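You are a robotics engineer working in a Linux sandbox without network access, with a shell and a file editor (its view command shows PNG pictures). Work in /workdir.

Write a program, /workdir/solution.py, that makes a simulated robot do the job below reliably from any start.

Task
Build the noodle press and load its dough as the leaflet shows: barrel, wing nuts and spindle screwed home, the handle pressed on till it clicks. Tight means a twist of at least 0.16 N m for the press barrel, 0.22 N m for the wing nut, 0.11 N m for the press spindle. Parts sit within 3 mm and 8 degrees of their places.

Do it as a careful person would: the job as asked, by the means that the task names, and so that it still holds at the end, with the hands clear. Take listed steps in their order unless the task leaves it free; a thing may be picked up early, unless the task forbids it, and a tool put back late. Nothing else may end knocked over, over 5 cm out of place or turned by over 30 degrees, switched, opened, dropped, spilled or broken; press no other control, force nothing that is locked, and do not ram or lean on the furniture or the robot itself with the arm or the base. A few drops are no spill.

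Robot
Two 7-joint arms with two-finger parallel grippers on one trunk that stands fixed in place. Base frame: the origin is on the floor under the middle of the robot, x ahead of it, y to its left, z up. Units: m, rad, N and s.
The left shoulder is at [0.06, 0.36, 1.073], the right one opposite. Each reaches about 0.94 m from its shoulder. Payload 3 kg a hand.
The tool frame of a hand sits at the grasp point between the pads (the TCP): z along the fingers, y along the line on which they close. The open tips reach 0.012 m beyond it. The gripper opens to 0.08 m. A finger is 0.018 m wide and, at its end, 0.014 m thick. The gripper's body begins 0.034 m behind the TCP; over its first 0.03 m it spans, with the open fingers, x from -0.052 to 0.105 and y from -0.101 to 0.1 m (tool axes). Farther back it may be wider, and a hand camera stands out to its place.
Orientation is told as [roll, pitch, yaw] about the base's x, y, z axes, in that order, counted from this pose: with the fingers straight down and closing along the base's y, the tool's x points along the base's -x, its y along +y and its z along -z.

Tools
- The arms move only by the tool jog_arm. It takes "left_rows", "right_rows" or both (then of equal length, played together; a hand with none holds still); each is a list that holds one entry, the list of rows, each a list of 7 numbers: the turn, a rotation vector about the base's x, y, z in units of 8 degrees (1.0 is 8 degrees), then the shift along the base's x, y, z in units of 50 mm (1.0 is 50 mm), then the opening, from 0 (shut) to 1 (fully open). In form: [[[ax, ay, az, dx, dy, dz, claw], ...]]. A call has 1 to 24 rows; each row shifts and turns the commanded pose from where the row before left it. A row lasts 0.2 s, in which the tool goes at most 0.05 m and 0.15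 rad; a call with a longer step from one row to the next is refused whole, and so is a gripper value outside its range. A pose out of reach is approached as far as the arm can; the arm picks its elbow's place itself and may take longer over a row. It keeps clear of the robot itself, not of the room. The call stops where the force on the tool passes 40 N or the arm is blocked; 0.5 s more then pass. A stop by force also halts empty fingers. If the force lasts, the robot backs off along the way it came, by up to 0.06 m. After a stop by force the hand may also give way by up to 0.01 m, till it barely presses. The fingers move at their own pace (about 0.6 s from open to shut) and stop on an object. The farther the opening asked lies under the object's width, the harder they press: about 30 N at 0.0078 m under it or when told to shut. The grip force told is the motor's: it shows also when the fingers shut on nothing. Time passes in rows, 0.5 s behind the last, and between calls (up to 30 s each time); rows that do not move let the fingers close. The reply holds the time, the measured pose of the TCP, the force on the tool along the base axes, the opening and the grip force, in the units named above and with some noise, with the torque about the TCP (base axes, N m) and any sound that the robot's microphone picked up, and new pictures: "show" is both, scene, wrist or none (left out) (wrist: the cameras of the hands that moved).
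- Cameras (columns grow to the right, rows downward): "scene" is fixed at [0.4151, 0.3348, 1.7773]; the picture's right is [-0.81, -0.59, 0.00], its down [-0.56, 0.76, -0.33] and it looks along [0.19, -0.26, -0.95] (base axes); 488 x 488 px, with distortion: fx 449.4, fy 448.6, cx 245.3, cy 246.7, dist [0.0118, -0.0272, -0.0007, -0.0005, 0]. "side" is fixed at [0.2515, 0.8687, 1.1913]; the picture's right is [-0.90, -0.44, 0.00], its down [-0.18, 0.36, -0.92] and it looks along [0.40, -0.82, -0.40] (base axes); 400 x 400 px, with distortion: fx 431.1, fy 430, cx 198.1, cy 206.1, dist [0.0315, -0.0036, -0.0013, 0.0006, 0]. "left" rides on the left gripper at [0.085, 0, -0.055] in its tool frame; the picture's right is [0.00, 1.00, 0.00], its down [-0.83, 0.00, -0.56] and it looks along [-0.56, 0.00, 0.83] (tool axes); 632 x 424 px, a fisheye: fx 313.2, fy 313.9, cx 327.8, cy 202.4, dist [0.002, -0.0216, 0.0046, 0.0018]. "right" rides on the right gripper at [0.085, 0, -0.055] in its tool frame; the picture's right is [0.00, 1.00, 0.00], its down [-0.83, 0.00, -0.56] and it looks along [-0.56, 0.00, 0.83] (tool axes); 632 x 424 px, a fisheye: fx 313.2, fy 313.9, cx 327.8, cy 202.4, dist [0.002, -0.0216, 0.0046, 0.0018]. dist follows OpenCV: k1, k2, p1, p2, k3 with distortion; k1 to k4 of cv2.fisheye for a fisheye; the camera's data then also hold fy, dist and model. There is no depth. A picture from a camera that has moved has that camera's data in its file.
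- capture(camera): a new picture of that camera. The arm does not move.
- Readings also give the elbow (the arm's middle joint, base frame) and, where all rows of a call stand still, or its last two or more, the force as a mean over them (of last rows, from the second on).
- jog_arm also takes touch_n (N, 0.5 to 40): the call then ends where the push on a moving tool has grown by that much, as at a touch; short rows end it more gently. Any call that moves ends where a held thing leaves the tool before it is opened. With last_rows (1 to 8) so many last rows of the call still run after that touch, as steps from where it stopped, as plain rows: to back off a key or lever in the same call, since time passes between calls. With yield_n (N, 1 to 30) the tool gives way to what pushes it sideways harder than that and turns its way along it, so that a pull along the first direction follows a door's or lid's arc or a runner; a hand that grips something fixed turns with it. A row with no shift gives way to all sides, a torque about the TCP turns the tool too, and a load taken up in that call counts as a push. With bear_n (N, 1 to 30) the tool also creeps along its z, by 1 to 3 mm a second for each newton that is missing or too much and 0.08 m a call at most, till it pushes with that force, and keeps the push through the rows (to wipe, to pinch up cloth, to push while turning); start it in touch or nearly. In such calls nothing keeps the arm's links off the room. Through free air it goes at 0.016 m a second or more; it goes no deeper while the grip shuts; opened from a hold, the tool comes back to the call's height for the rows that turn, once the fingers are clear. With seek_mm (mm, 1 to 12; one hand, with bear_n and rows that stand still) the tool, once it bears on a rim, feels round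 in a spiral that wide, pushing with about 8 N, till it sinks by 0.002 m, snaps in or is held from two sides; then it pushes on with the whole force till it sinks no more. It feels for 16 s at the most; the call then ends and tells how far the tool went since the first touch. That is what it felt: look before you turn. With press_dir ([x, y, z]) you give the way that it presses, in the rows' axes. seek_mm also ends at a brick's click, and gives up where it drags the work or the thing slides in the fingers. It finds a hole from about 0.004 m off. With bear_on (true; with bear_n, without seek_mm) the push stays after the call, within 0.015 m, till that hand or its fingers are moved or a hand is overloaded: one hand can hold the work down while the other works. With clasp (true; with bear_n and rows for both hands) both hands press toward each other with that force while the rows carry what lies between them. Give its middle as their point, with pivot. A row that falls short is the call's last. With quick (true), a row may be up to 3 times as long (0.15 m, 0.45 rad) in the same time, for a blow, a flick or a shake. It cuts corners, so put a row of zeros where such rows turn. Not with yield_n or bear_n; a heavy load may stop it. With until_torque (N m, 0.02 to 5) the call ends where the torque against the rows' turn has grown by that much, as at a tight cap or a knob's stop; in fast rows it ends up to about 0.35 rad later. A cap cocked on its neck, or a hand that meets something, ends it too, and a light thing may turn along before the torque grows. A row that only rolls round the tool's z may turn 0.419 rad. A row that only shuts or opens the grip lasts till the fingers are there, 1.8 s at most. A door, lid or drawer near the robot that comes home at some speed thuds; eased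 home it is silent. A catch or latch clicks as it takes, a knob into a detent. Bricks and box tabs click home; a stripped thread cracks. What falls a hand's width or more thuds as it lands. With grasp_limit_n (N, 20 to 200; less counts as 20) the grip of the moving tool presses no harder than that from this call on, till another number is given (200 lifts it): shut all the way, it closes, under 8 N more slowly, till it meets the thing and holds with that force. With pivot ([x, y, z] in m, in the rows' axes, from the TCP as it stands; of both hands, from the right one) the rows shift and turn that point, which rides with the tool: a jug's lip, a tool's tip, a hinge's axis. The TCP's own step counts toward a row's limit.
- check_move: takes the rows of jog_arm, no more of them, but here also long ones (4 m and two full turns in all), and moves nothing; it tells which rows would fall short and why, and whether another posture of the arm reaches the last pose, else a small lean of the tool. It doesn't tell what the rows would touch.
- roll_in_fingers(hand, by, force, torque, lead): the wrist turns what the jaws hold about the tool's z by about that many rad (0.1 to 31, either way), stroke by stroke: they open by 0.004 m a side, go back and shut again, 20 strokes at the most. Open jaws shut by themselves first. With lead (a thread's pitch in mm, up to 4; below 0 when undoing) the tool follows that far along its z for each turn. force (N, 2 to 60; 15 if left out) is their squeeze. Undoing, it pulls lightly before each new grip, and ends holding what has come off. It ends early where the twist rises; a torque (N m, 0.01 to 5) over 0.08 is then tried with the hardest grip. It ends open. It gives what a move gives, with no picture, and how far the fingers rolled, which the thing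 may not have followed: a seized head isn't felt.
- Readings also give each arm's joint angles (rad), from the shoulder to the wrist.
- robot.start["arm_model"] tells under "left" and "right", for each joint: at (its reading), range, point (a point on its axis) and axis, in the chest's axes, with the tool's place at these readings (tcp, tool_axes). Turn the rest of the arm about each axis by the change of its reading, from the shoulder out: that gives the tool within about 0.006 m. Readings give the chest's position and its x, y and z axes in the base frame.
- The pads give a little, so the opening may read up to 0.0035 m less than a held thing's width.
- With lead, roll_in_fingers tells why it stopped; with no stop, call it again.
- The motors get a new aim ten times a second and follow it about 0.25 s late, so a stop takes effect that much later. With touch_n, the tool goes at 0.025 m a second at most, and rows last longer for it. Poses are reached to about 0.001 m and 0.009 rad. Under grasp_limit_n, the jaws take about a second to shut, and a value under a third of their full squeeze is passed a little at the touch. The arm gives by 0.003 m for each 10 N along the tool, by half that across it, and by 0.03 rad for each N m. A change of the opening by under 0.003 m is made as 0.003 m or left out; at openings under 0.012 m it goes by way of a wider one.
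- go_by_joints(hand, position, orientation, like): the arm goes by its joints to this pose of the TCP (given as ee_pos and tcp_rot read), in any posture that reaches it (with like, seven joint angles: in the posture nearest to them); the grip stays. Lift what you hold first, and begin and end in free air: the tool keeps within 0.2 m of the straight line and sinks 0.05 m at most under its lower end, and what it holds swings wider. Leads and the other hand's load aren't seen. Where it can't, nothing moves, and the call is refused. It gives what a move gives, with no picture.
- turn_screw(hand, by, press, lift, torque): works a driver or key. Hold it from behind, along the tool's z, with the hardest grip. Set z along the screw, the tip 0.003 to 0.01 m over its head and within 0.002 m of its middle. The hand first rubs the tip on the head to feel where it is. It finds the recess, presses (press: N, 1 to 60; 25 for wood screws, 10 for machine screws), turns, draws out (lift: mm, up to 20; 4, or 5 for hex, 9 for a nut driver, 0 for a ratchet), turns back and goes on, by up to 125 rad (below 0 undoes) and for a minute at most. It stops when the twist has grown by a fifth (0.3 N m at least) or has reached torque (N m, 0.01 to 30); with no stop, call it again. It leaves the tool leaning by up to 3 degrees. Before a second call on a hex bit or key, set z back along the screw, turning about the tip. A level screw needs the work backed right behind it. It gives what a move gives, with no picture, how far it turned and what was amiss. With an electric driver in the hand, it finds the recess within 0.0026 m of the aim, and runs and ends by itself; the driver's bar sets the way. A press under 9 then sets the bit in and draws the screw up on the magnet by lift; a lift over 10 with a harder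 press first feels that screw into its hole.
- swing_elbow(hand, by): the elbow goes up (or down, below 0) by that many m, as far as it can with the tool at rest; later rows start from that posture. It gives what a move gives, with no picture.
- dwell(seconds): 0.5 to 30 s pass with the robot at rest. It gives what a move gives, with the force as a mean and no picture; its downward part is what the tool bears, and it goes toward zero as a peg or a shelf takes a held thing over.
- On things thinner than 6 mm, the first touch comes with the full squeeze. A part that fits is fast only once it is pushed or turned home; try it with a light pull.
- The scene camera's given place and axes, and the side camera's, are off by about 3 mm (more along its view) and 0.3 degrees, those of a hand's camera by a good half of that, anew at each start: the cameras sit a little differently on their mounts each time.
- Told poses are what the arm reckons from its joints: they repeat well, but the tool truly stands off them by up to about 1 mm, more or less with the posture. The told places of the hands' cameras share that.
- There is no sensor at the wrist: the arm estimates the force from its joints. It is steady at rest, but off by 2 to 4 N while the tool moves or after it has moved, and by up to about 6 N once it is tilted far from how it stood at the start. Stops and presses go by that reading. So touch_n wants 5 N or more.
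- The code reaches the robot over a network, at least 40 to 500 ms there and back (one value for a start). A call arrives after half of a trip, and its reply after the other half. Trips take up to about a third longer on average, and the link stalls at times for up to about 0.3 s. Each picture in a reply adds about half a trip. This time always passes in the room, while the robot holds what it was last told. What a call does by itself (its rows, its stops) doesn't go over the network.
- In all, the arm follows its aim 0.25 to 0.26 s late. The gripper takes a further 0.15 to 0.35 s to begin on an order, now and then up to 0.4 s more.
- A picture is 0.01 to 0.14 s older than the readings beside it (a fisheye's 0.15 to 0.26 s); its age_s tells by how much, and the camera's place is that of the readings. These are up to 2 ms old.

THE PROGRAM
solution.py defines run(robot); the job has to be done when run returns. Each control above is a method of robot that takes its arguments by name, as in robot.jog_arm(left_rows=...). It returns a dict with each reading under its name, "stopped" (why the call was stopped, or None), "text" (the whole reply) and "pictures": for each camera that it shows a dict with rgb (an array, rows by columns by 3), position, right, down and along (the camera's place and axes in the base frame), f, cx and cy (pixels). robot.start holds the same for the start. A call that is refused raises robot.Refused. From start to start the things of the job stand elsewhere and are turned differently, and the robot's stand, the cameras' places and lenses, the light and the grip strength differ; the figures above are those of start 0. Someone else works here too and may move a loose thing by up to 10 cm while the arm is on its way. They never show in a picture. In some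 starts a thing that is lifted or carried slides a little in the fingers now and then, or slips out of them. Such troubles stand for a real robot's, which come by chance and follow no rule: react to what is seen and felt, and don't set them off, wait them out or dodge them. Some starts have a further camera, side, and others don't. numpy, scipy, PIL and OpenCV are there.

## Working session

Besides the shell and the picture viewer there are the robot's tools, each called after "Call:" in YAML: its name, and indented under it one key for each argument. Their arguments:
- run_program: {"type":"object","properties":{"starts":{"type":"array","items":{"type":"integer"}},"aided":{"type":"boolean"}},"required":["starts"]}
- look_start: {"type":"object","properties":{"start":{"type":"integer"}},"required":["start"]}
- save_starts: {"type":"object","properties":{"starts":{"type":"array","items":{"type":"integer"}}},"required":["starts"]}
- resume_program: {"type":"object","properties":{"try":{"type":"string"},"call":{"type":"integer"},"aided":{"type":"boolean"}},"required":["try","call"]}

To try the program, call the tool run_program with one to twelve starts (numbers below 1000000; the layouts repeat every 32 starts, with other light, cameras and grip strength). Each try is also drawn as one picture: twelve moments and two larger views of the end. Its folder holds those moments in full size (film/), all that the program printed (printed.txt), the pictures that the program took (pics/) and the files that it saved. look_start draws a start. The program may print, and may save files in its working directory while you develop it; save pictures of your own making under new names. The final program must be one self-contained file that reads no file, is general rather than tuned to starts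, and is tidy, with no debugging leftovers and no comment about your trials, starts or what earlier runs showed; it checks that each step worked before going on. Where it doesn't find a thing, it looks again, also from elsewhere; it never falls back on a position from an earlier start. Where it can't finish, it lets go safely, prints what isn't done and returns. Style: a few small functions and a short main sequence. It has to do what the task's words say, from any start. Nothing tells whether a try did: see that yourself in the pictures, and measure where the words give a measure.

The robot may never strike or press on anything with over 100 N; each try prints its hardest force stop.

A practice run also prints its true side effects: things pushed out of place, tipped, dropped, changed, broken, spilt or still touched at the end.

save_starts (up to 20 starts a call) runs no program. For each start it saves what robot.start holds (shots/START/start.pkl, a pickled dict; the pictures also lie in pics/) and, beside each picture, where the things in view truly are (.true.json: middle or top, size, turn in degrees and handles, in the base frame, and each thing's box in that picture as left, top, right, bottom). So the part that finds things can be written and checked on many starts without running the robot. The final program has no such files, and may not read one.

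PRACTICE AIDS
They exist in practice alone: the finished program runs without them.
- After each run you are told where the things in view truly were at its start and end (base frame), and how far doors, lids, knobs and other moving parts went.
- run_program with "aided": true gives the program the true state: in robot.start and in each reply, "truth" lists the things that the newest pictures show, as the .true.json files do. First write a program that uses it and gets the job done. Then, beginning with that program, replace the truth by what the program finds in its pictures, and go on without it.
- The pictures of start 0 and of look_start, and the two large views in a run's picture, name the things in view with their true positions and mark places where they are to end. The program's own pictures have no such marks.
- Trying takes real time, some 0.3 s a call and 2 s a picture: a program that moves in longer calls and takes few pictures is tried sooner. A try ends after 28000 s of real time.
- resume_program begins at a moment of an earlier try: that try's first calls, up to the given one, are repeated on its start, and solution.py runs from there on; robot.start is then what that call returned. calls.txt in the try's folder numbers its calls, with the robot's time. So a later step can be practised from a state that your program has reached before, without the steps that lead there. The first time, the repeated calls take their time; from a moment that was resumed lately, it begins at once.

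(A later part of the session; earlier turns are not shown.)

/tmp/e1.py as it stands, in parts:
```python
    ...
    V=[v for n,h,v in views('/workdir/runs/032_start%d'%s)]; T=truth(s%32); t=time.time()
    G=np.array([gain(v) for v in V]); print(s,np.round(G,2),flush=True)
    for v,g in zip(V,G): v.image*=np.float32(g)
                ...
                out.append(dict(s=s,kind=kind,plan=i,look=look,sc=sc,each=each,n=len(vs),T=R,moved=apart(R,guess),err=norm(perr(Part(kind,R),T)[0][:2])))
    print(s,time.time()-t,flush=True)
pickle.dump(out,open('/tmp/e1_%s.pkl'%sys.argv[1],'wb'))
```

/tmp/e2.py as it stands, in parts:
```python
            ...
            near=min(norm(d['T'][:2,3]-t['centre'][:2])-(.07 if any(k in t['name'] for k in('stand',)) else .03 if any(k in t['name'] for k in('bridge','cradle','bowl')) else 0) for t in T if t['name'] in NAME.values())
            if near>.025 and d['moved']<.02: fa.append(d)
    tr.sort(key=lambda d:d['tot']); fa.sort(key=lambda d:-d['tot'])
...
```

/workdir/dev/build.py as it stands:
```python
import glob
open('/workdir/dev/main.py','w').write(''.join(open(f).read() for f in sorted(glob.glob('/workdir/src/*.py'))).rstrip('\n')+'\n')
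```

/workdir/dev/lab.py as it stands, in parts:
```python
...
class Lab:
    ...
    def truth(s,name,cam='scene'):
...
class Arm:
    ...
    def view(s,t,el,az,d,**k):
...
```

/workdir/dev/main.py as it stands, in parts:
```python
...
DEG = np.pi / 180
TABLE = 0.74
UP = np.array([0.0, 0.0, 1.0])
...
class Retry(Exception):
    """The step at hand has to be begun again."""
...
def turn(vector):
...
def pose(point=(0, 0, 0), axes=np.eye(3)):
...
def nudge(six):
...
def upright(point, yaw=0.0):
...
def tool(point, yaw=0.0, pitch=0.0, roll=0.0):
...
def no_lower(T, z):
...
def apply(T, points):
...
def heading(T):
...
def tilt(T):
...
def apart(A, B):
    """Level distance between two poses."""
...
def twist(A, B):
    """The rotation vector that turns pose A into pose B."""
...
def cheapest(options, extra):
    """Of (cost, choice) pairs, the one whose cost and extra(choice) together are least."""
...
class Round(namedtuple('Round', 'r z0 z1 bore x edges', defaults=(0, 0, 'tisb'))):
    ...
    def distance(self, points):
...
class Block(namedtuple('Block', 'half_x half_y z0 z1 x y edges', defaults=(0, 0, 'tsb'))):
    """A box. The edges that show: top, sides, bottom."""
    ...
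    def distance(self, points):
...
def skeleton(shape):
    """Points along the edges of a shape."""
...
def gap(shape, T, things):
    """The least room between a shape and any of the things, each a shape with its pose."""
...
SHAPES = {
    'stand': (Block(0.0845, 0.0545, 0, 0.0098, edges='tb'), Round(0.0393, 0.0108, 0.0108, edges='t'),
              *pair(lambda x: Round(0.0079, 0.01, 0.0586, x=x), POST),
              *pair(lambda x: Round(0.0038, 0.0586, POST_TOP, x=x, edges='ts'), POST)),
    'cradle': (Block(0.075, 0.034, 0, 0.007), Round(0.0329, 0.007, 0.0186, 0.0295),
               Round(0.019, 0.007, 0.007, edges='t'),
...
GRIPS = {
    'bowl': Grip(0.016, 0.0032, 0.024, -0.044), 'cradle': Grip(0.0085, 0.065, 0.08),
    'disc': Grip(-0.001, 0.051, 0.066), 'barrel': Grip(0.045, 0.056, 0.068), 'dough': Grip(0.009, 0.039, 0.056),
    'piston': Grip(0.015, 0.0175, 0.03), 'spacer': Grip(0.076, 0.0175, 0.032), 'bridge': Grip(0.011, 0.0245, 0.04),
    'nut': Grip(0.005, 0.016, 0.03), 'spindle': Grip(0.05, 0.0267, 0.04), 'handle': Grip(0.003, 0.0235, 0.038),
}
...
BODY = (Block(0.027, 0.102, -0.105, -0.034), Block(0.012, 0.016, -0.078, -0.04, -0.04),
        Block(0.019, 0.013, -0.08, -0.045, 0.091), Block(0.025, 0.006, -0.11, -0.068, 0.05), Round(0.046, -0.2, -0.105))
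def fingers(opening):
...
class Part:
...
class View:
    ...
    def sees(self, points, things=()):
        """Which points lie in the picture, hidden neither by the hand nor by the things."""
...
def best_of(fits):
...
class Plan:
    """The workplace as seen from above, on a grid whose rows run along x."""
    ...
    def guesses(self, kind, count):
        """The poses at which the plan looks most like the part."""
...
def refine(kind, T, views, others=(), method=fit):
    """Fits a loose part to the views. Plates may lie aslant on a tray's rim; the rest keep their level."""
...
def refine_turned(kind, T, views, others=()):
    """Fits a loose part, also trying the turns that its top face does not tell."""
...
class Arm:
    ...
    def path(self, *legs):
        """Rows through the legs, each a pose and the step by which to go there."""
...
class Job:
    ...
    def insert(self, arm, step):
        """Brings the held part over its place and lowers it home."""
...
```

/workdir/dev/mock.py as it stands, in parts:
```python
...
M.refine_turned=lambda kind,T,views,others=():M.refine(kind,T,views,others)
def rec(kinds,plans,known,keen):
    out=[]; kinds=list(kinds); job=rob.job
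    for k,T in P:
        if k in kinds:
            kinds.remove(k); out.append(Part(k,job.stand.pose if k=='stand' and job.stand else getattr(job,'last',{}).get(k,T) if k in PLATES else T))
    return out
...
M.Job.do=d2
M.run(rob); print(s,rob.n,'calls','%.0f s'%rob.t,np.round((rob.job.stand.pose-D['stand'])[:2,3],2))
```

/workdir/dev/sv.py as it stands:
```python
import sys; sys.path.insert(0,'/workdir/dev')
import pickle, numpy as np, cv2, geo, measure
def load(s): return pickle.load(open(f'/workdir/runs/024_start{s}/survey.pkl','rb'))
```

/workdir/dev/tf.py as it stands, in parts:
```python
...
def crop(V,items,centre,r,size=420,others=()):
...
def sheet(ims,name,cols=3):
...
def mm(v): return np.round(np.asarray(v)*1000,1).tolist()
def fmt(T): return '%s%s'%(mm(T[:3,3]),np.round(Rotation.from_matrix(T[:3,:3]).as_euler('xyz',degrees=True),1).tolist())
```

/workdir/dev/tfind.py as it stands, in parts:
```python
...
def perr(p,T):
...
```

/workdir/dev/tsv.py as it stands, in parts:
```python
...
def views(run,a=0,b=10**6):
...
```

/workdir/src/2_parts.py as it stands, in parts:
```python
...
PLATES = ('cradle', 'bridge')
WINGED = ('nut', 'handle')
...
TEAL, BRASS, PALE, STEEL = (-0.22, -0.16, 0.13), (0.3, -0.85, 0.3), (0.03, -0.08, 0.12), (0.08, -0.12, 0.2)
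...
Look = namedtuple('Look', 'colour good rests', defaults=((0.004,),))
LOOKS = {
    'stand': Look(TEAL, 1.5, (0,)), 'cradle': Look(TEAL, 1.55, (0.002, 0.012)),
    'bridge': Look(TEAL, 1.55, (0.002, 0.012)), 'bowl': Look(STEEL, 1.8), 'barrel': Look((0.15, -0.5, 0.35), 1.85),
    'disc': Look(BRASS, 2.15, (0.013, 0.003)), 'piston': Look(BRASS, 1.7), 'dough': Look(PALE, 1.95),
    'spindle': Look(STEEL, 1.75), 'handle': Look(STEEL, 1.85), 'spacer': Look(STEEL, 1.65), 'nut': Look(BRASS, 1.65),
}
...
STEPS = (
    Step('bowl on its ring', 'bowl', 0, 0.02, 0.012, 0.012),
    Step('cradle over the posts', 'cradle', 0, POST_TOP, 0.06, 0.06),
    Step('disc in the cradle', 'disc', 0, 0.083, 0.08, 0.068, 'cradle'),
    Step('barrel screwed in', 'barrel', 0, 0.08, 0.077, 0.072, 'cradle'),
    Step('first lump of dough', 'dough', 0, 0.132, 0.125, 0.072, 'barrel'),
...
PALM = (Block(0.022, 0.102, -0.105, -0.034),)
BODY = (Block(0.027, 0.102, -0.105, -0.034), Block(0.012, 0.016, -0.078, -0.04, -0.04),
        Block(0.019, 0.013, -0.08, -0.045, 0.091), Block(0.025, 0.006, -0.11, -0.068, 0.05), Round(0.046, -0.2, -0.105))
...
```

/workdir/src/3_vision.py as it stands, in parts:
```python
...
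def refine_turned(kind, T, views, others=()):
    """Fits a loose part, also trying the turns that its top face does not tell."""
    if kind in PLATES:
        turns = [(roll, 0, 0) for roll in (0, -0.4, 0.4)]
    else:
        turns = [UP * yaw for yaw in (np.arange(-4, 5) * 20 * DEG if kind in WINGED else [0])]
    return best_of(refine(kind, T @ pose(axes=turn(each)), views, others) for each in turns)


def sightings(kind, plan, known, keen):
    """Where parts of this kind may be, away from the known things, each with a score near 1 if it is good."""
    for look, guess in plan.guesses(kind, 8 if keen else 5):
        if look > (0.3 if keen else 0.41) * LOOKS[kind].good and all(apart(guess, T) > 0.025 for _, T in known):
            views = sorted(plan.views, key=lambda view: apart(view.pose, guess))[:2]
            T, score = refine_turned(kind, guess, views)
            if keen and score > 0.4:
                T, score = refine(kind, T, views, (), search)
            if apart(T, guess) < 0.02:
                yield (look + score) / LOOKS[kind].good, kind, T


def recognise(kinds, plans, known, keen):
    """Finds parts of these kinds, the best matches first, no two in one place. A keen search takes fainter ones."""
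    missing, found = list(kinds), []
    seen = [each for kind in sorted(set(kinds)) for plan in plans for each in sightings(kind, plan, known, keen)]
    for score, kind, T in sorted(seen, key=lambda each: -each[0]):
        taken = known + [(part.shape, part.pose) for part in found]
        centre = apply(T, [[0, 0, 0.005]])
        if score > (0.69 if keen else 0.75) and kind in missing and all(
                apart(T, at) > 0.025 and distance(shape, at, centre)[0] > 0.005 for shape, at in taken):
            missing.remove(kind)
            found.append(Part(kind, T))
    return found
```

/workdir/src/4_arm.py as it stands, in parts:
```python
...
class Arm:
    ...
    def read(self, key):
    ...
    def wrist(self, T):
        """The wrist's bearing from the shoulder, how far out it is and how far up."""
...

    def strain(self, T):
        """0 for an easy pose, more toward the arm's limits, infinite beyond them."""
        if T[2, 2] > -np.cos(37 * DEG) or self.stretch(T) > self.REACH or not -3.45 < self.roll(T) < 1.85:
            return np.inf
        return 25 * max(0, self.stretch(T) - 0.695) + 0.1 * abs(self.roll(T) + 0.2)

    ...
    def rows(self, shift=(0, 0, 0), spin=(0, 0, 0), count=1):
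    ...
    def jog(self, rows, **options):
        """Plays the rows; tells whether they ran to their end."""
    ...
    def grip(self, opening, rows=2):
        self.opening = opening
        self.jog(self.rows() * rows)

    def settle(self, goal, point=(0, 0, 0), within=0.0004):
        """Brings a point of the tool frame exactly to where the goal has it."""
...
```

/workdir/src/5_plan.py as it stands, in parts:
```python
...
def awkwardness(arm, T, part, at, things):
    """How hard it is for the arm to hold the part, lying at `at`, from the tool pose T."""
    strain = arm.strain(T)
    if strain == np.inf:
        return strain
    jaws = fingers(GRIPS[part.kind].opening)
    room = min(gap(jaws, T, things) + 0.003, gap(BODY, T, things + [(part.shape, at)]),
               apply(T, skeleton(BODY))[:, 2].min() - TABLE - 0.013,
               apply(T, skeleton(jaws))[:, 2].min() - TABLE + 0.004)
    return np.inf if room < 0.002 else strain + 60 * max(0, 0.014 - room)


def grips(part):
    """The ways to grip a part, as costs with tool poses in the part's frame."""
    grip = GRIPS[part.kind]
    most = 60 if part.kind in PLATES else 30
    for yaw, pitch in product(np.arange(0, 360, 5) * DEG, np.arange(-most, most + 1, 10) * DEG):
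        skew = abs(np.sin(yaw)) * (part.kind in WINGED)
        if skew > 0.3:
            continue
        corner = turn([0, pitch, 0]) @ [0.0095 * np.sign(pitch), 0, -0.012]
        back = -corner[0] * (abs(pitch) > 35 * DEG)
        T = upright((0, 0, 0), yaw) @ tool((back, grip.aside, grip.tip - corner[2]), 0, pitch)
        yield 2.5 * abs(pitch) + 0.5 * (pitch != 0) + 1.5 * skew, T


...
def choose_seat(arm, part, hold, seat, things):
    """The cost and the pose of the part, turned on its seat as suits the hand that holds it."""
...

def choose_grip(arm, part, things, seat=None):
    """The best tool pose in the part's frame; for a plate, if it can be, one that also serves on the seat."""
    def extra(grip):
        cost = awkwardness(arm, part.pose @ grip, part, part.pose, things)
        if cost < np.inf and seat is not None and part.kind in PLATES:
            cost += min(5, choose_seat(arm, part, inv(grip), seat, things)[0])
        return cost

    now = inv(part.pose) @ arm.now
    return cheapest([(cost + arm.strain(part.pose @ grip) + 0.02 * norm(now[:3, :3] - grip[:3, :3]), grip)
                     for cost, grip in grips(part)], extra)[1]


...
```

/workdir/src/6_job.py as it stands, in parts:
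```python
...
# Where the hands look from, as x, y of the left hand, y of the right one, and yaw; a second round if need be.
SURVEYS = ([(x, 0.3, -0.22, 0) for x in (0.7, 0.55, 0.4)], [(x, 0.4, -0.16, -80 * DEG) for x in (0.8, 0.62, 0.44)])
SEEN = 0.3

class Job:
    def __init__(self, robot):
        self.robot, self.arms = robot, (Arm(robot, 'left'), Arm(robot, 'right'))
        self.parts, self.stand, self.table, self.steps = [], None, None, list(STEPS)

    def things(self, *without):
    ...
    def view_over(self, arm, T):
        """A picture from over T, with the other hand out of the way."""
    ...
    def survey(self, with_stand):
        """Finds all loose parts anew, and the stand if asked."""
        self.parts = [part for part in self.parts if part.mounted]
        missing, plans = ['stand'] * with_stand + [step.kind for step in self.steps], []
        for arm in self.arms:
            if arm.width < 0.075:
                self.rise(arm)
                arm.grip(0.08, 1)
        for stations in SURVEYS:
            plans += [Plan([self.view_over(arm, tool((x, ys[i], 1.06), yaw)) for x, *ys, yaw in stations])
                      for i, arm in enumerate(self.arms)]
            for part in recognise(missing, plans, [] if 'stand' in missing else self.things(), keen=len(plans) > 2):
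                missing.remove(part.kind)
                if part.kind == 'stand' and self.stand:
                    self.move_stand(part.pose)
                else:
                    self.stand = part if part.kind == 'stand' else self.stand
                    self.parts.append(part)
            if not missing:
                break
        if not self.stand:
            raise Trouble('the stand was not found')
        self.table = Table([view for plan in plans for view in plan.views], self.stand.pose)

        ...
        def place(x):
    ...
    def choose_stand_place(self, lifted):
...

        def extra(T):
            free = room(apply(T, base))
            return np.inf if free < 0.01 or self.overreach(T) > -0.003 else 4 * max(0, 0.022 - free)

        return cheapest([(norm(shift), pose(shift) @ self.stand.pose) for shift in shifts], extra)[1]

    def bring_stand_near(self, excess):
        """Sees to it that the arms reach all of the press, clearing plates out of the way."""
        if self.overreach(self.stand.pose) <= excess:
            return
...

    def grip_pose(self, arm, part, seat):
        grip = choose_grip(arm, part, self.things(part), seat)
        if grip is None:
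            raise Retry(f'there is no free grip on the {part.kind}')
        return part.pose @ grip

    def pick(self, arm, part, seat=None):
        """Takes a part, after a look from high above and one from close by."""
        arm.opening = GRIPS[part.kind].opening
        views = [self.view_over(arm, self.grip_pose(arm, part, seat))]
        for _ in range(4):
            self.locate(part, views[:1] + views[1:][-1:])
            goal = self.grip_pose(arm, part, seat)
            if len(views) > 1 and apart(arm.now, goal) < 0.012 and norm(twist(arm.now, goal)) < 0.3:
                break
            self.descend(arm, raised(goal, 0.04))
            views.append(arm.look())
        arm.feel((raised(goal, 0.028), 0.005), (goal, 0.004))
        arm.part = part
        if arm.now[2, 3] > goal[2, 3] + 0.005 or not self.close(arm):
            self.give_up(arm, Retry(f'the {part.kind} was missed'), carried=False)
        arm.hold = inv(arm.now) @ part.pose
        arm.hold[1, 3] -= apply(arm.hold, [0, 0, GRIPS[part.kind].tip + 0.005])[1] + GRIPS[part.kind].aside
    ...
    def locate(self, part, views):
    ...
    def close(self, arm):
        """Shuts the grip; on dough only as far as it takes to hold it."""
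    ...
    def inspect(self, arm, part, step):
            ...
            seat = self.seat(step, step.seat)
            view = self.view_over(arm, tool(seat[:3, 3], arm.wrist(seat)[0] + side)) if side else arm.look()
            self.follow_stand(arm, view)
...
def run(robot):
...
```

```bash
cd /workdir; sed -e 's#return 24\*8/np.percentile.*#return 1.0#; s#/tmp/e1_#/tmp/e0_#; s#print(s,np.round(G,2),flush=True)#pass#; s#print(s,time.time()-t,flush=True)#pass#' /tmp/e1.py > /tmp/e0.py; (OMP_NUM_THREADS=1 OPENBLAS_NUM_THREADS=1 python3 /tmp/e0.py 0 & OMP_NUM_THREADS=1 OPENBLAS_NUM_THREADS=1 python3 /tmp/e0.py 1; wait); sed -i "s/if near>.025 and/if d['n']>1 and near>.025 and/" /tmp/e2.py; python3 /tmp/e2.py e0;  python3 /tmp/e2.py e1 | head -13
```

```text
round 0
stand   med 1.02 low 0.87(122 0.48/0.59 n3) 0.92(18 0.52/0.60 n3) miss [] | false 0.54(105 0.31/0.34 n4)[98, -8]
cradle  med 0.98 low 0.83(157 0.49/0.53 n2) 0.85(34 0.46/0.62 n3) miss [] | false 0.59(147 0.34/0.40 n4)[84, -8] 0.59(147 0.34/0.39 n4)[84, -10]
bridge  med 0.86 low 0.66(34 0.40/0.40 n4) 0.75(130 0.42/0.52 n4) miss [] | false 0.62(147 0.34/0.43 n4)[83, -8] 0.61(157 0.34/0.42 n4)[88, -7]
bowl    med 0.93 low 0.86(157 0.66/0.35 n3) 0.88(147 0.61/0.48 n3) miss [] | false 0.60(22 0.43/0.31 n4)[86, 24] 0.58(119 0.37/0.38 n4)[79, 22]
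barrel  med 0.96 low 0.90(34 0.60/0.56 n4) 0.92(103 0.65/0.51 n2) miss [] | false 0.50(157 0.37/0.25 n2)[48, -13] 0.49(130 0.35/0.25 n4)[75, -16]
disc    med 0.97 low 0.87(105 0.58/0.62 n3) 0.90(122 0.59/0.66 n2) miss [] | false
piston  med 0.96 low 0.90(34 0.48/0.72 n3) 0.91(122 0.53/0.65 n2) miss [] | false 0.45(130 0.32/0.21 n3)[71, 68] 0.44(4 0.32/0.19 n3)[72, 68]
dough   med 1.03 low 0.93(122 0.65/0.56 n2) 0.96(103 0.64/0.62 n2) miss [] | false 0.56(4 0.39/0.34 n2)[45, 37] 0.56(130 0.37/0.39 n4)[99, -9]
spindle med 0.99 low 0.87(103 0.63/0.41 n2) 0.97(130 0.66/0.54 n4) miss [] | false 0.62(22 0.42/0.36 n4)[84, 17] 0.60(119 0.41/0.33 n4)[90, -7]
handle  med 1.01 low 0.96(18 0.66/0.55 n4) 0.97(4 0.63/0.63 n4) miss [] | false 0.68(18 0.45/0.42 n4)[82, -8] 0.66(105 0.45/0.40 n4)[82, -8]
spacer  med 1.03 low 0.93(34 0.65/0.46 n4) 0.94(122 0.65/0.47 n3) miss [] | false 0.72(22 0.44/0.45 n3)[89, -6] 0.70(130 0.56/0.24 n4)[82, -33]
nut     med 1.02 low 0.94(105 0.55/0.64 n3) 0.94(122 0.52/0.70 n3) miss [] | false 0.60(4 0.35/0.41 n2)[92, 67] 0.56(18 0.32/0.39 n4)[82, -8]
round 1
stand   med 0.95 low 0.91(34 0.43/0.73 n2) 0.95(4 0.44/0.77 n2) miss [18, 22, 103, 105, 119, 122, 147, 149, 157] | false 0.54(130 0.32/0.33 n2)[104, -15] 0.52(4 0.30/0.32 n2)[106, -16]
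cradle  med 0.90 low 0.71(4 0.39/0.50 n3) 0.84(147 0.41/0.66 n3) miss [103, 119] | false 0.61(147 0.31/0.47 n3)[85, -10] 0.60(147 0.31/0.45 n3)[85, -12]
bridge  med 0.91 low 0.64(34 0.38/0.41 n3) 0.68(149 0.32/0.56 n3) miss [] | false 0.65(149 0.33/0.49 n3)[75, -9] 0.62(149 0.33/0.46 n3)[75, -12]
bowl    med 0.96 low 0.90(34 0.63/0.49 n3) 0.91(147 0.61/0.54 n3) miss [] | false 0.59(130 0.37/0.39 n2)[102, -7] 0.58(22 0.37/0.38 n2)[99, -7]
barrel  med 0.90 low 0.73(34 0.46/0.49 n3) 0.86(103 0.58/0.51 n3) miss [] | false 0.53(119 0.34/0.35 n2)[91, -10] 0.51(105 0.33/0.35 n2)[69, -5]
disc    med 0.92 low 0.85(122 0.56/0.61 n3) 0.87(157 0.55/0.69 n3) miss [] | false
piston  med 0.92 low 0.85(4 0.44/0.71 n3) 0.87(34 0.46/0.69 n3) miss [] | false
dough   med 1.04 low 0.98(103 0.69/0.57 n3) 1.00(103 0.69/0.61 n3) miss [] | false 0.57(157 0.36/0.40 n2)[98, -3] 0.56(147 0.34/0.42 n2)[92, -7]
spindle med 0.94 low 0.83(103 0.59/0.41 n3) 0.88(122 0.64/0.42 n3) miss [] | false 0.67(157 0.45/0.38 n2)[96, -10] 0.65(147 0.38/0.47 n2)[91, -4]
handle  med 0.97 low 0.89(122 0.65/0.44 n3) 0.92(103 0.63/0.54 n3) miss [] | false 0.70(119 0.43/0.51 n2)[99, -3] 0.66(105 0.39/0.49 n2)[102, -11]
spacer  med 1.00 low 0.88(122 0.62/0.43 n3) 0.89(122 0.64/0.41 n3) miss [] | false 0.72(149 0.53/0.31 n2)[93, -9] 0.67(147 0.39/0.46 n2)[89, -13]
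nut     med 0.99 low 0.86(103 0.50/0.59 n3) 0.86(34 0.45/0.69 n3) miss [] | false 0.73(105 0.39/0.56 n2)[97, -11] 0.72(130 0.32/0.66 n3)[102, -17]
round 0
stand   med 1.00 low 0.85(122 0.44/0.61 n3) 0.91(103 0.53/0.57 n3) miss [] | false 0.53(105 0.31/0.33 n4)[98, -8]
cradle  med 1.01 low 0.91(149 0.50/0.63 n2) 0.96(157 0.57/0.60 n2) miss [] | false 0.57(147 0.33/0.37 n4)[84, -10] 0.57(147 0.32/0.37 n4)[84, -8]
bridge  med 0.86 low 0.70(34 0.42/0.43 n4) 0.74(130 0.41/0.51 n4) miss [] | false 0.59(157 0.33/0.40 n4)[88, -7] 0.59(147 0.32/0.41 n4)[83, -8]
bowl    med 0.94 low 0.86(157 0.68/0.33 n3) 0.89(105 0.61/0.51 n4) miss [] | false 0.60(22 0.43/0.31 n4)[86, 24] 0.57(119 0.36/0.38 n4)[78, 22]
barrel  med 0.96 low 0.93(34 0.62/0.57 n4) 0.93(103 0.66/0.51 n2) miss [] | false 0.51(157 0.37/0.26 n2)[48, -13] 0.47(157 0.33/0.26 n2)[48, -21]
disc    med 0.98 low 0.88(105 0.59/0.62 n3) 0.90(122 0.59/0.66 n2) miss [] | false 0.50(34 0.31/0.42 n4)[80, 15]
piston  med 0.98 low 0.94(130 0.52/0.72 n3) 0.94(34 0.51/0.74 n3) miss [] | false 0.44(4 0.32/0.21 n3)[72, 68] 0.44(130 0.32/0.20 n3)[71, 68]
dough   med 1.03 low 0.94(122 0.66/0.55 n2) 0.96(103 0.64/0.62 n2) miss [] | false 0.58(34 0.40/0.36 n2)[45, 37] 0.57(105 0.39/0.34 n2)[43, 39]
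spindle med 0.99 low 0.85(103 0.63/0.40 n2) 0.94(130 0.64/0.53 n4) miss [] | false 0.60(34 0.45/0.27 n2)[38, -3] 0.57(119 0.40/0.30 n4)[90, -7]
handle  med 1.00 low 0.95(18 0.66/0.55 n4) 0.96(4 0.63/0.62 n4) miss [] | false 0.68(18 0.45/0.42 n4)[82, -8] 0.66(105 0.44/0.39 n4)[82, -8]
spacer  med 1.02 low 0.93(34 0.65/0.47 n4) 0.94(130 0.63/0.52 n4) miss [] | false 0.68(130 0.54/0.24 n4)[82, -33] 0.68(34 0.52/0.25 n4)[82, -33]
nut     med 1.02 low 0.95(103 0.56/0.63 n2) 0.95(105 0.56/0.64 n3) miss [] | false 0.56(18 0.32/0.40 n4)[82, -8] 0.56(4 0.33/0.37 n2)[92, 67]
```

```bash
cd /workdir; cat > /tmp/e3.py <<'E'
import sys,time; sys.path.insert(0,'/workdir/dev')
from tsv import *
from tfind import perr,truth
ims=[]
for s in (34,130,149,122,157,147):
    V=[v for n,h,v in views('/workdir/runs/032_start%d'%s)]; T=truth(s%32); plan=Plan(V[:4]); t=[t for t in T if 'bridge' in t['name']][0]
    look,guess=min(plan.guesses('bridge',5),key=lambda g:norm(g[1][:2,3]-t['centre'][:2]))
    vs=sorted(plan.views,key=lambda view: apart(view.pose,guess))[:2]
    best=best_of(refine('bridge',upright(t['centre'],t['yaw']*DEG)@nudge([0,0,0,sg*t['tilt']*DEG,0,0])@pose((0,0,-t['size'][2]/2)),vs) for sg in (1,-1))
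    A=refine_turned('bridge',guess,vs)
    top=pose((0,0,.0096))
    B=best_of(refine('bridge',guess@top@pose(axes=turn((r,0,0)))@inv(top),vs) for r in (0,-.45,.45))
    B2=refine('bridge',B[0],vs)
    mid=lambda r:no_lower(guess@top@pose(axes=turn((r,0,0)))@inv(top),0)
    def seat(r):
        X=guess@top@pose(axes=turn((r,0,0)))@inv(top); dz=TABLE-apply(X,skeleton(SHAPES['bridge']))[:,2].min()
        sight=X[:3,3]-vs[0].eye
        return pose(sight*dz/sight[2])@X
    C=best_of([refine('bridge',guess,vs)]+[refine('bridge',seat(r),vs) for r in (-.45,.45)]); C2=refine('bridge',C[0],vs)
    f=lambda r:'%.2f t%.0f e%.0f'%(r[1],tilt(r[0])/DEG,1000*norm(perr(Part('bridge',r[0]),T)[0]))
    print(s,'look %.2f z %.0f'%(look,guess[2,3]*1000),'true',f(best),'| now',f(A),'| top',f(B),f(B2),'| seat',f(C),f(C2))
    ims.append(crop(vs[0],[(SHAPES['bridge'],best[0]),(SHAPES['bridge'],A[0])],best[0][:3,3],.09))
sheet(ims,'b.png',3)
E
python3 /tmp/e3.py
```

```text
34 look 0.61 z 742 true 0.60 t31 e5 | now 0.40 t19 e6 | top 0.46 t12 e7 0.46 t11 e7 | seat 0.45 t12 e7 0.45 t11 e7
130 look 0.64 z 742 true 0.76 t30 e4 | now 0.52 t27 e5 | top 0.52 t29 e9 0.53 t29 e10 | seat 0.53 t29 e10 0.53 t29 e10
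149 look 0.65 z 752 true 0.60 t31 e4 | now 0.60 t30 e5 | top 0.54 t15 e10 0.54 t15 e11 | seat 0.53 t12 e8 0.52 t14 e9
122 look 0.62 z 742 true 0.68 t29 e1 | now 0.68 t29 e1 | top 0.48 t14 e10 0.48 t13 e10 | seat 0.48 t28 e5 0.68 t29 e1
157 look 0.64 z 742 true 0.61 t25 e3 | now 0.61 t25 e3 | top 0.44 t5 e6 0.44 t6 e5 | seat 0.61 t25 e3 0.61 t25 e3
147 look 0.69 z 742 true 0.67 t20 e4 | now 0.68 t19 e4 | top 0.68 t20 e4 0.68 t19 e4 | seat 0.67 t20 e4 0.68 t19 e4
```

View /workdir/view/b.png

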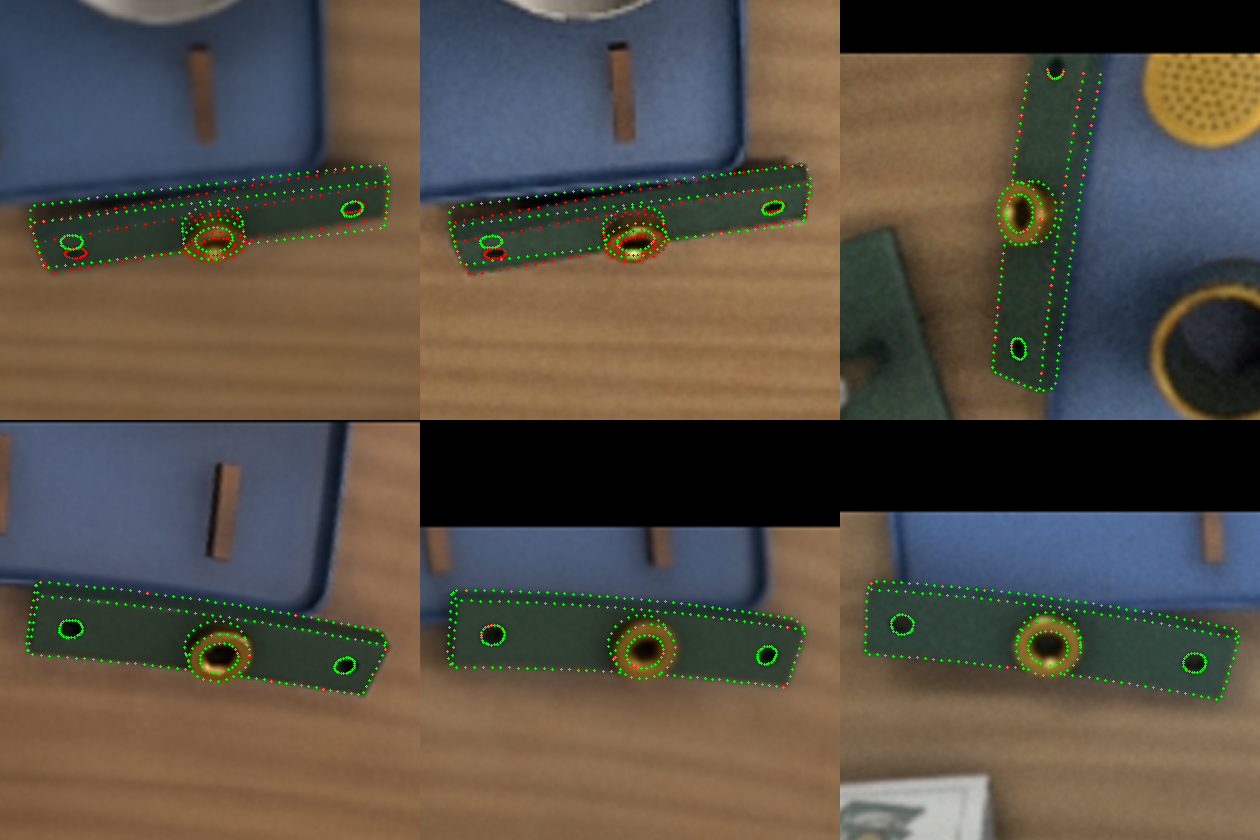

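```bash
cd /workdir; cat > /tmp/e3.py <<'E'
import sys,time; sys.path.insert(0,'/workdir/dev')
from tsv import *
from tfind import perr,truth
for s in (34,130,149,122,157,147):
  V=[v for n,h,v in views('/workdir/runs/032_start%d'%s)]; T=truth(s%32); t=[t for t in T if 'bridge' in t['name']][0]
  for plan in Plan(V[:4]),Plan(V[8:11]):
    look,guess=min(plan.guesses('bridge',5),key=lambda g:norm(g[1][:2,3]-t['centre'][:2]))
    top=apply(guess,[[0,0,.01]]); vs=[v for v in sorted(plan.views,key=lambda view: apart(view.pose,guess)) if v.sees(top)[0]][:2]
    best=best_of(refine('bridge',upright(t['centre'],t['yaw']*DEG)@nudge([0,0,0,sg*t['tilt']*DEG,0,0])@pose((0,0,-t['size'][2]/2)),vs) for sg in (1,-1))
    t0=time.time(); A=refine_turned('bridge',guess,vs); t1=time.time()
    B=best_of(refine('bridge',guess@nudge([0,0,0,0,0,y])@nudge([0,0,0,r,0,0]),vs) for r in (0,-.4,.4) for y in (0,-.06,.06))
    C=best_of(refine('bridge',guess@nudge([0,0,0,0,0,y])@nudge([0,0,0,r,0,0]),vs) for r in (0,-.5,.5) for y in (0,-.06,.06))
    Dd=best_of(refine('bridge',no_lower(guess,TABLE+.015*abs(r))@nudge([0,0,0,0,0,y])@nudge([0,0,0,r,0,0]),vs) for r in (0,-.45,.45) for y in (0,-.06,.06))
    f=lambda r:'%.2f t%.0f e%.0f'%(r[1],tilt(r[0])/DEG,1000*norm(perr(Part('bridge',r[0]),T)[0]))
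    print(s,'look %.2f'%look,fmt(inv(best[0])@guess),'true',f(best),'| now',f(A),'%.2fs'%(t1-t0),'|',f(B),'|',f(C),'|',f(Dd))
E
python3 /tmp/e3.py
```

```text
34 look 0.61 [-0.0, -3.0, -3.3][-31.4, -1.8, -3.4] true 0.60 t31 e5 | now 0.40 t19 e6 0.09s | 0.46 t12 e7 | 0.61 t31 e5 | 0.60 t31 e5
34 look 0.58 [-1.6, -2.3, -3.5][-31.6, -2.0, -3.0] true 0.60 t32 e4 | now 0.41 t21 e6 0.13s | 0.41 t21 e6 | 0.60 t32 e4 | 0.60 t32 e4
130 look 0.64 [-0.2, 0.9, -2.5][-29.5, -1.8, -3.5] true 0.76 t30 e4 | now 0.52 t27 e5 0.09s | 0.52 t27 e5 | 0.76 t30 e4 | 0.76 t30 e4
130 look 0.61 [-0.5, -2.4, -3.9][-29.8, -1.8, -3.4] true 0.83 t30 e2 | now 0.53 t28 e5 0.09s | 0.53 t28 e5 | 0.83 t30 e2 | 0.83 t30 e2
149 look 0.65 [-1.5, 0.5, 3.8][31.0, 2.0, 178.0] true 0.61 t31 e4 | now 0.61 t31 e4 0.10s | 0.61 t31 e4 | 0.61 t31 e4 | 0.61 t31 e4
149 look 0.50 [1.7, -4.6, -5.1][32.1, 1.9, 178.0] true 0.58 t32 e5 | now 0.56 t15 e5 0.10s | 0.57 t15 e5 | 0.56 t15 e5 | 0.58 t32 e5
122 look 0.62 [-1.5, 4.4, -3.9][-28.7, 1.2, -178.0] true 0.68 t29 e1 | now 0.68 t29 e1 0.16s | 0.69 t29 e1 | 0.68 t29 e1 | 0.68 t29 e1
122 look 0.67 [1.5, 7.8, -5.6][-29.2, 1.1, -177.9] true 0.78 t29 e5 | now 0.78 t29 e5 0.09s | 0.78 t29 e5 | 0.78 t29 e5 | 0.78 t29 e5
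157 look 0.64 [3.1, -5.6, -5.8][-24.6, -3.1, -2.2] true 0.61 t25 e3 | now 0.61 t25 e3 0.10s | 0.61 t25 e3 | 0.61 t25 e3 | 0.62 t25 e3
157 look 0.66 [0.1, -6.9, -6.7][-24.7, -3.6, -1.8] true 0.58 t25 e3 | now 0.58 t25 e3 0.09s | 0.59 t25 e3 | 0.59 t25 e3 | 0.58 t25 e3
147 look 0.69 [0.6, -4.6, -5.9][-19.2, -3.5, 3.8] true 0.67 t20 e4 | now 0.68 t19 e4 0.09s | 0.68 t19 e4 | 0.68 t20 e4 | 0.68 t20 e4
147 look 0.60 [-8.0, -5.4, -7.2][-19.2, -3.6, 3.9] true 0.60 t19 e3 | now 0.61 t20 e3 0.09s | 0.61 t20 e3 | 0.61 t20 e3 | 0.49 t7 e6
```

```bash
cd /workdir; cat > /tmp/ed.py <<'E'
import re
def sub(f,a,b):
    p='/workdir/src/'+f; s=open(p).read(); assert s.count(a)==1,(f,a,s.count(a)); open(p,'w').write(s.replace(a,b))
E
ls src; python3 - <<'E'
import sys; sys.path.insert(0,'/tmp')
from ed import sub
V='3_vision.py'
sub(V,'''    if kind in PLATES:
        turns = [(roll, 0, 0) for roll in (0, -0.4, 0.4)]
    else:
        turns = [UP * yaw for yaw in (np.arange(-4, 5) * 20 * DEG if kind in WINGED else [0])]
    return best_of(refine(kind, T @ pose(axes=turn(each)), views, others) for each in turns)
''','''    starts = [T]
    if kind in PLATES:
        starts += [no_lower(upright(T[:3, 3], heading(T) + yaw), TABLE + 0.012 * abs(roll)) @ pose(axes=turn([roll, 0, 0]))
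                   for roll, yaw in product((0, -0.48, 0.48), (0, -0.06, 0.06))]
    if kind in WINGED:
        starts += [T @ upright((0, 0, 0), yaw) for yaw in np.arange(1, 9) * 20 * DEG]
    return best_of(refine(kind, start, views, others) for start in starts)
''')
sub(V,'''def sightings(kind, plan, known, keen):
    """Where parts of this kind may be, away from the known things, each with a score near 1 if it is good."""
    for look, guess in plan.guesses(kind, 8 if keen else 5):
        if look > (0.3 if keen else 0.41) * LOOKS[kind].good and all(apart(guess, T) > 0.025 for _, T in known):
            views = sorted(plan.views, key=lambda view: apart(view.pose, guess))[:2]
            T, score = refine_turned(kind, guess, views)
            if keen and score > 0.4:
                T, score = refine(kind, T, views, (), search)
            if apart(T, guess) < 0.02:
                yield (look + score) / LOOKS[kind].good, kind, T


def recognise(kinds, plans, known, keen):
    """Finds parts of these kinds, the best matches first, no two in one place. A keen search takes fainter ones."""
    missing, found = list(kinds), []
    seen = [each for kind in sorted(set(kinds)) for plan in plans for each in sightings(kind, plan, known, keen)]
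    for score, kind, T in sorted(seen, key=lambda each: -each[0]):
        taken = known + [(part.shape, part.pose) for part in found]
        centre = apply(T, [[0, 0, 0.005]])
        if score > (0.69 if keen else 0.75) and kind in missing and all(
                apart(T, at) > 0.025 and distance(shape, at, centre)[0] > 0.005 for shape, at in taken):
            missing.remove(kind)
''','''def vacant(T, things):
    return all(apart(T, at) > 0.025 and distance(shape, at, apply(T, [[0, 0, 0.005]]))[0] > 0.005 for shape, at in things)


def sightings(kind, plan, known, least):
    """Where two views show a part of this kind, away from the known things, each with a score near 1 if it is good."""
    for look, guess in plan.guesses(kind, 7):
        views = [view for view in plan.views if view.sees(apply(guess, [UP * SHAPES[kind][0].z1]))[0]]
        if len(views) > 1 and look / LOOKS[kind].good > least - 0.38 and vacant(guess, known):
            T, score = refine_turned(kind, guess, sorted(views, key=lambda view: apart(view.pose, guess))[:2])
            if apart(T, guess) < 0.02:
                yield (look + score) / LOOKS[kind].good, kind, T


def recognise(kinds, plans, known, least):
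    """Finds parts of these kinds that score at least so much, the best matches first, no two in one place."""
    missing, found = list(kinds), []
    seen = [each for kind in sorted(set(kinds)) for plan in plans for each in sightings(kind, plan, known, least)]
    for score, kind, T in sorted(seen, key=lambda each: -each[0]):
        if score > least and kind in missing and vacant(T, known + [(part.shape, part.pose) for part in found]):
            missing.remove(kind)
''')
sub('2_parts.py',"'bridge': Look(TEAL, 1.55,","'bridge': Look(TEAL, 1.47,")
sub('2_parts.py',"'disc', 0, 0.083, 0.08, 0.068","'disc', 0, 0.085, 0.084, 0.068")
sub('2_parts.py',"Block(0.012, 0.016, -0.078, -0.04, -0.04)","Block(0.013, 0.02, -0.08, -0.038, -0.041)")
J='6_job.py'
sub(J,'''SURVEYS = ([(x, 0.3, -0.22, 0) for x in (0.7, 0.55, 0.4)], [(x, 0.4, -0.16, -80 * DEG) for x in (0.8, 0.62, 0.44)])
''','''SURVEYS = ([(x, 0.3, -0.22, 0) for x in (0.79, 0.64, 0.49, 0.36)],
           [(x, 0.4, -0.16, -80 * DEG) for x in (0.8, 0.62, 0.44)])
''')
sub(J,"for stations in SURVEYS:","for stations, least in zip(SURVEYS, (0.76, 0.7)):")
sub(J,"self.things(), keen=len(plans) > 2)","self.things(), least)")
sub('4_arm.py','''        self.opening = opening
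        self.jog(self.rows() * rows)
''','''        self.opening = opening
        if not self.jog(self.rows() * rows):
            self.jog(self.rows() * rows)
''')
E
python3 dev/build.py; cat > /tmp/t8.py <<'E'
import sys,time; sys.path.insert(0,'/workdir/dev')
from tsv import *
from tfind import perr,truth
cv2.setNumThreads(1)
for s in [34,4,18,105,22,122,147,149,157,130,119,103][int(sys.argv[1])::2]:
    V=[v for n,h,v in views('/workdir/runs/032_start%d'%s)]; P=[Plan(V[a:b]) for a,b in ((0,4),(4,8),(8,11),(11,14))]; T=truth(s%32); t=time.time()
    kinds=['stand']+[st.kind for st in STEPS]; F=recognise(kinds,P[:2],[],.76); t1=time.time()
    for p in F: kinds.remove(p.kind)
    G=recognise(kinds,P,[(p.shape,p.pose) for p in F],.7) if kinds else []
    print(s,'%.0f %.0f'%(t1-t,time.time()-t1),len(F),kinds,len(G),[(p.kind,mm(perr(p,T)[0])) for p in F+G if norm(perr(p,T)[0])>.006],[(p.kind,round(tilt(p.pose)/DEG),perr(p,T)[1]['tilt']) for p in F+G if p.kind in PLATES],flush=True)
E
export OMP_NUM_THREADS=1 OPENBLAS_NUM_THREADS=1; python3 /tmp/t8.py 0 & python3 /tmp/t8.py 1; wait
```

```text
1_geometry.py
2_parts.py
3_vision.py
4_arm.py
5_plan.py
6_job.py
34 30 0 15 [] 0 [] [('cradle', 0, 0), ('bridge', 31, 30)]
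4 32 0 15 [] 0 [] [('bridge', 0, 0), ('cradle', 7, 7)]
105 30 0 15 [] 0 [('disc', [2.6, -0.1, -10.0])] [('bridge', 1, 0), ('cradle', 1, 0)]
18 37 0 15 [] 0 [] [('cradle', 1, 0), ('bridge', 6, 9)]
122 26 0 15 [] 0 [('cradle', [-3.0, -2.5, 5.5]), ('stand', [0.3, -6.2, 0.0])] [('cradle', 0, 0), ('bridge', 29, 29)]
22 31 0 15 [] 0 [] [('bridge', 7, 7), ('cradle', 1, 0)]
149 29 1 14 ['dough'] 1 [] [('cradle', 2, 0), ('bridge', 31, 31)]
147 25 0 15 [] 0 [] [('cradle', 0, 0), ('bridge', 20, 20)]
130 37 0 15 [] 0 [] [('cradle', 0, 0), ('bridge', 30, 30)]
157 34 0 15 [] 0 [] [('bridge', 25, 25), ('cradle', 1, 0)]
103 26 0 15 [] 0 [('stand', [0.3, 6.0, 0.0])] [('cradle', 1, 0), ('bridge', 8, 7)]
119 25 2 13 ['dough', 'piston'] 2 [] [('bridge', 1, 0), ('cradle', 1, 0)]
```

```bash
cd /workdir; python3 - <<'E'
import sys; sys.path.insert(0,'/tmp')
from ed import sub
J='6_job.py'; P='5_plan.py'
sub(J,"(0.79, 0.64, 0.49, 0.36)","(0.79, 0.635, 0.48, 0.36)")
sub(P,'''    jaws = fingers(GRIPS[part.kind].opening)
    room = min(gap(jaws, T, things) + 0.003, gap(BODY, T, things + [(part.shape, at)]),
               apply(T, skeleton(BODY))[:, 2].min() - TABLE - 0.013,
               apply(T, skeleton(jaws))[:, 2].min() - TABLE + 0.004)
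    return np.inf if room < 0.002 else strain + 60 * max(0, 0.014 - room)
''','''    jaws = fingers(GRIPS[part.kind].opening)
    tips = min(gap(jaws, T, things) + 0.003, apply(T, skeleton(jaws))[:, 2].min() - TABLE + 0.004)
    body = min(gap(BODY, T, things + [(part.shape, at)]), apply(T, skeleton(BODY))[:, 2].min() - TABLE - 0.013)
    return np.inf if min(tips, body) < 0.002 else strain + 60 * max(0, 0.014 - tips) + max(0, 0.02 / body - 1)
''')
sub(P,'''def choose_grip(arm, part, things, seat=None):
    """The best tool pose in the part's frame; for a plate, if it can be, one that also serves on the seat."""
''','''def choose_grip(arm, part, things, seat, failed):
    """The best tool pose for gripping a part, unlike those that have failed; for a plate, if it can be,
    one that also serves on the seat."""
''')
sub(P,'''    def extra(grip):
        cost = awkwardness(arm, part.pose @ grip, part, part.pose, things)
        if cost < np.inf and seat is not None and part.kind in PLATES:
            cost += min(5, choose_seat(arm, part, inv(grip), seat, things)[0])
        return cost

    now = inv(part.pose) @ arm.now
    return cheapest([(cost + arm.strain(part.pose @ grip) + 0.02 * norm(now[:3, :3] - grip[:3, :3]), grip)
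                     for cost, grip in grips(part)], extra)[1]
''','''    def extra(T):
        cost = awkwardness(arm, T, part, part.pose, things)
        if cost < np.inf and seat is not None and part.kind in PLATES:
            cost += min(5, choose_seat(arm, part, inv(T) @ part.pose, seat, things)[0])
        return cost + 2 * sum(apart(T, other) < 0.03 and norm(twist(T, other)) < 0.4 for other in failed)

    now = arm.now
    return cheapest([(cost + arm.strain(T) + 0.2 * min(0.6, norm((now - T)[:3, :3])), T) for cost, T in grips(part)], extra)[1]
''')
sub(P,'''    """The ways to grip a part, as costs with tool poses in the part's frame."""''','''    """The ways to grip a part, as costs with tool poses."""''')
sub(P,'''        T = upright((0, 0, 0), yaw) @ tool((back''','''        T = part.pose @ upright((0, 0, 0), yaw) @ tool((back''')
sub(J,'''    def grip_pose(self, arm, part, seat):
        grip = choose_grip(arm, part, self.things(part), seat)
        if grip is None:
            raise Retry(f'there is no free grip on the {part.kind}')
        return part.pose @ grip

''','')
sub(J,'''        views = [self.view_over(arm, self.grip_pose(arm, part, seat))]
        for _ in range(4):
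            self.locate(part, views[:1] + views[1:][-1:])
            goal = self.grip_pose(arm, part, seat)
''','''        views = [self.view_over(arm, arm.easy(part.pose))]
        for _ in range(4):
            self.locate(part, views[:1] + views[1:][-1:])
            goal = choose_grip(arm, part, self.things(part), seat, self.failed_grips)
            if goal is None:
                raise Retry(f'there is no free grip on the {part.kind}')
''')
sub(J,'''or not self.close(arm):
''','''or not self.close(arm):
            self.failed_grips.append(goal)
''')
sub(J,'''        self.parts, self.stand, self.table, self.steps = [], None, None, list(STEPS)
''','''        self.parts, self.stand, self.table = [], None, None
        self.steps, self.failed_grips = list(STEPS), []
''')
sub(J,"view = self.view_over(arm, tool(seat[:3, 3], arm.wrist(seat)[0] + side)) if side else arm.look()","view = self.view_over(arm, arm.easy(seat, side)) if side else arm.look()")
sub('4_arm.py','''    def strain(self, T):''','''    def easy(self, T, aside=0):
        """The upright tool pose at T that suits the arm best, or turned aside from that."""
        return tool(T[:3, 3], self.wrist(tool(T[:3, 3]))[0] - 0.2 * self.side + aside)

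    def strain(self, T):''')
E
python3 dev/build.py; sed -i 's/def rec(kinds,plans,known,keen)/def rec(kinds,plans,known,least)/' dev/mock.py
cat >> dev/mock.py <<'E'
E
python3 - <<'E'
s=open('/workdir/dev/mock.py').read()
if 'G=os.environ' not in s:
    s=s.replace("M.run(rob);","""G=os.environ.get('G'); cl=M.Job.close
def c2(self,a):
    p=a.part; T=a.now; th=self.things(p)
    b=min(gap(BODY,T,th+[(p.shape,p.pose)]),apply(T,skeleton(BODY))[:,2].min()-TABLE-.013); f=gap(fingers(GRIPS[p.kind].opening),T,th); lean=np.arccos(-T[2,2])/DEG
    if G and (b<.015 or f<.005 or lean>3): print('%s b%.0f f%.0f lean%.0f rel%.0f;'%(p.kind,b*1e3,f*1e3,lean,np.arccos(-(inv(p.pose)@T)[2,2])/DEG),end=' ')
    return cl(self,a)
M.Job.close=c2
rl=M.Job.release
def r2(self,a):
    p=a.part; T=a.now; th=self.things(p); b=gap(BODY,T,th); lean=np.arccos(min(1,-T[2,2]))/DEG
    if G and (b<.008 or lean>3): print('REL %s b%.0f lean%.0f;'%(p.kind,b*1e3,lean),end=' ')
    return rl(self,a)
M.Job.release=r2
M.run(rob);""")
    open('/workdir/dev/mock.py','w').write(s)
E
export OMP_NUM_THREADS=1 OPENBLAS_NUM_THREADS=1; time (for s in 21 2 19 26 29 30; do echo $s; done | G=1 xargs -P2 -I{} sh -c 'python3 dev/mock.py {} 2>&1 | tr "\n" " "; echo')
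```

```text
/workdir/dev/mock.py:92: RuntimeWarning: invalid value encountered in arccos   b=min(gap(BODY,T,th+[(p.shape,p.pose)]),apply(T,skeleton(BODY))[:,2].min()-TABLE-.013); f=gap(fingers(GRIPS[p.kind].opening),T,th); lean=np.arccos(-T[2,2])/DEG REL barrel b0 lean0; REL spacer b4 lean0; REL spacer b4 lean0; bridge b23 f1000 lean31 rel60; REL bridge b1000 lean30; Looking again: the bridge needs another grip. The press is built and loaded. 2 398 calls 888 s [-0.05 -0.01] 
REL barrel b0 lean0; REL spacer b4 lean0; REL spacer b4 lean0; bridge b15 f49 lean13 rel30; REL bridge b18 lean30; The press is built and loaded. 21 349 calls 782 s [0. 0.] 
/workdir/dev/mock.py:93: RuntimeWarning: invalid value encountered in arccos   if G and (b<.015 or f<.005 or lean>3): print('%s b%.0f f%.0f lean%.0f rel%.0f;'%(p.kind,b*1e3,f*1e3,lean,np.arccos(-(inv(p.pose)@T)[2,2])/DEG),end=' ') REL barrel b0 lean0; REL spacer b4 lean0; REL spacer b4 lean0; bridge b32 f115 lean20 relnan; The press is built and loaded. 19 368 calls 826 s [-0.02 -0.02] 
/workdir/dev/mock.py:93: RuntimeWarning: invalid value encountered in arccos   if G and (b<.015 or f<.005 or lean>3): print('%s b%.0f f%.0f lean%.0f rel%.0f;'%(p.kind,b*1e3,f*1e3,lean,np.arccos(-(inv(p.pose)@T)[2,2])/DEG),end=' ') REL barrel b0 lean0; REL spacer b4 lean0; REL spacer b4 lean0; bridge b21 f1000 lean29 relnan; The press is built and loaded. 26 368 calls 825 s [-0.01 -0.  ] 
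/workdir/dev/mock.py:92: RuntimeWarning: invalid value encountered in arccos   b=min(gap(BODY,T,th+[(p.shape,p.pose)]),apply(T,skeleton(BODY))[:,2].min()-TABLE-.013); f=gap(fingers(GRIPS[p.kind].opening),T,th); lean=np.arccos(-T[2,2])/DEG REL barrel b0 lean0; REL spacer b4 lean0; REL spacer b4 lean0; bridge b19 f1000 lean30 rel30; REL bridge b18 lean30; The press is built and loaded. 30 368 calls 826 s [-0.02 -0.01] 
/workdir/dev/mock.py:93: RuntimeWarning: invalid value encountered in arccos   if G and (b<.015 or f<.005 or lean>3): print('%s b%.0f f%.0f lean%.0f rel%.0f;'%(p.kind,b*1e3,f*1e3,lean,np.arccos(-(inv(p.pose)@T)[2,2])/DEG),end=' ') REL barrel b0 lean0; REL spacer b4 lean0; REL spacer b4 lean0; bridge b23 f1000 lean25 relnan; The press is built and loaded. 29 347 calls 777 s [ 0. -0.] 
real	0m27.779s
user	0m53.627s
sys	0m1.144s
```

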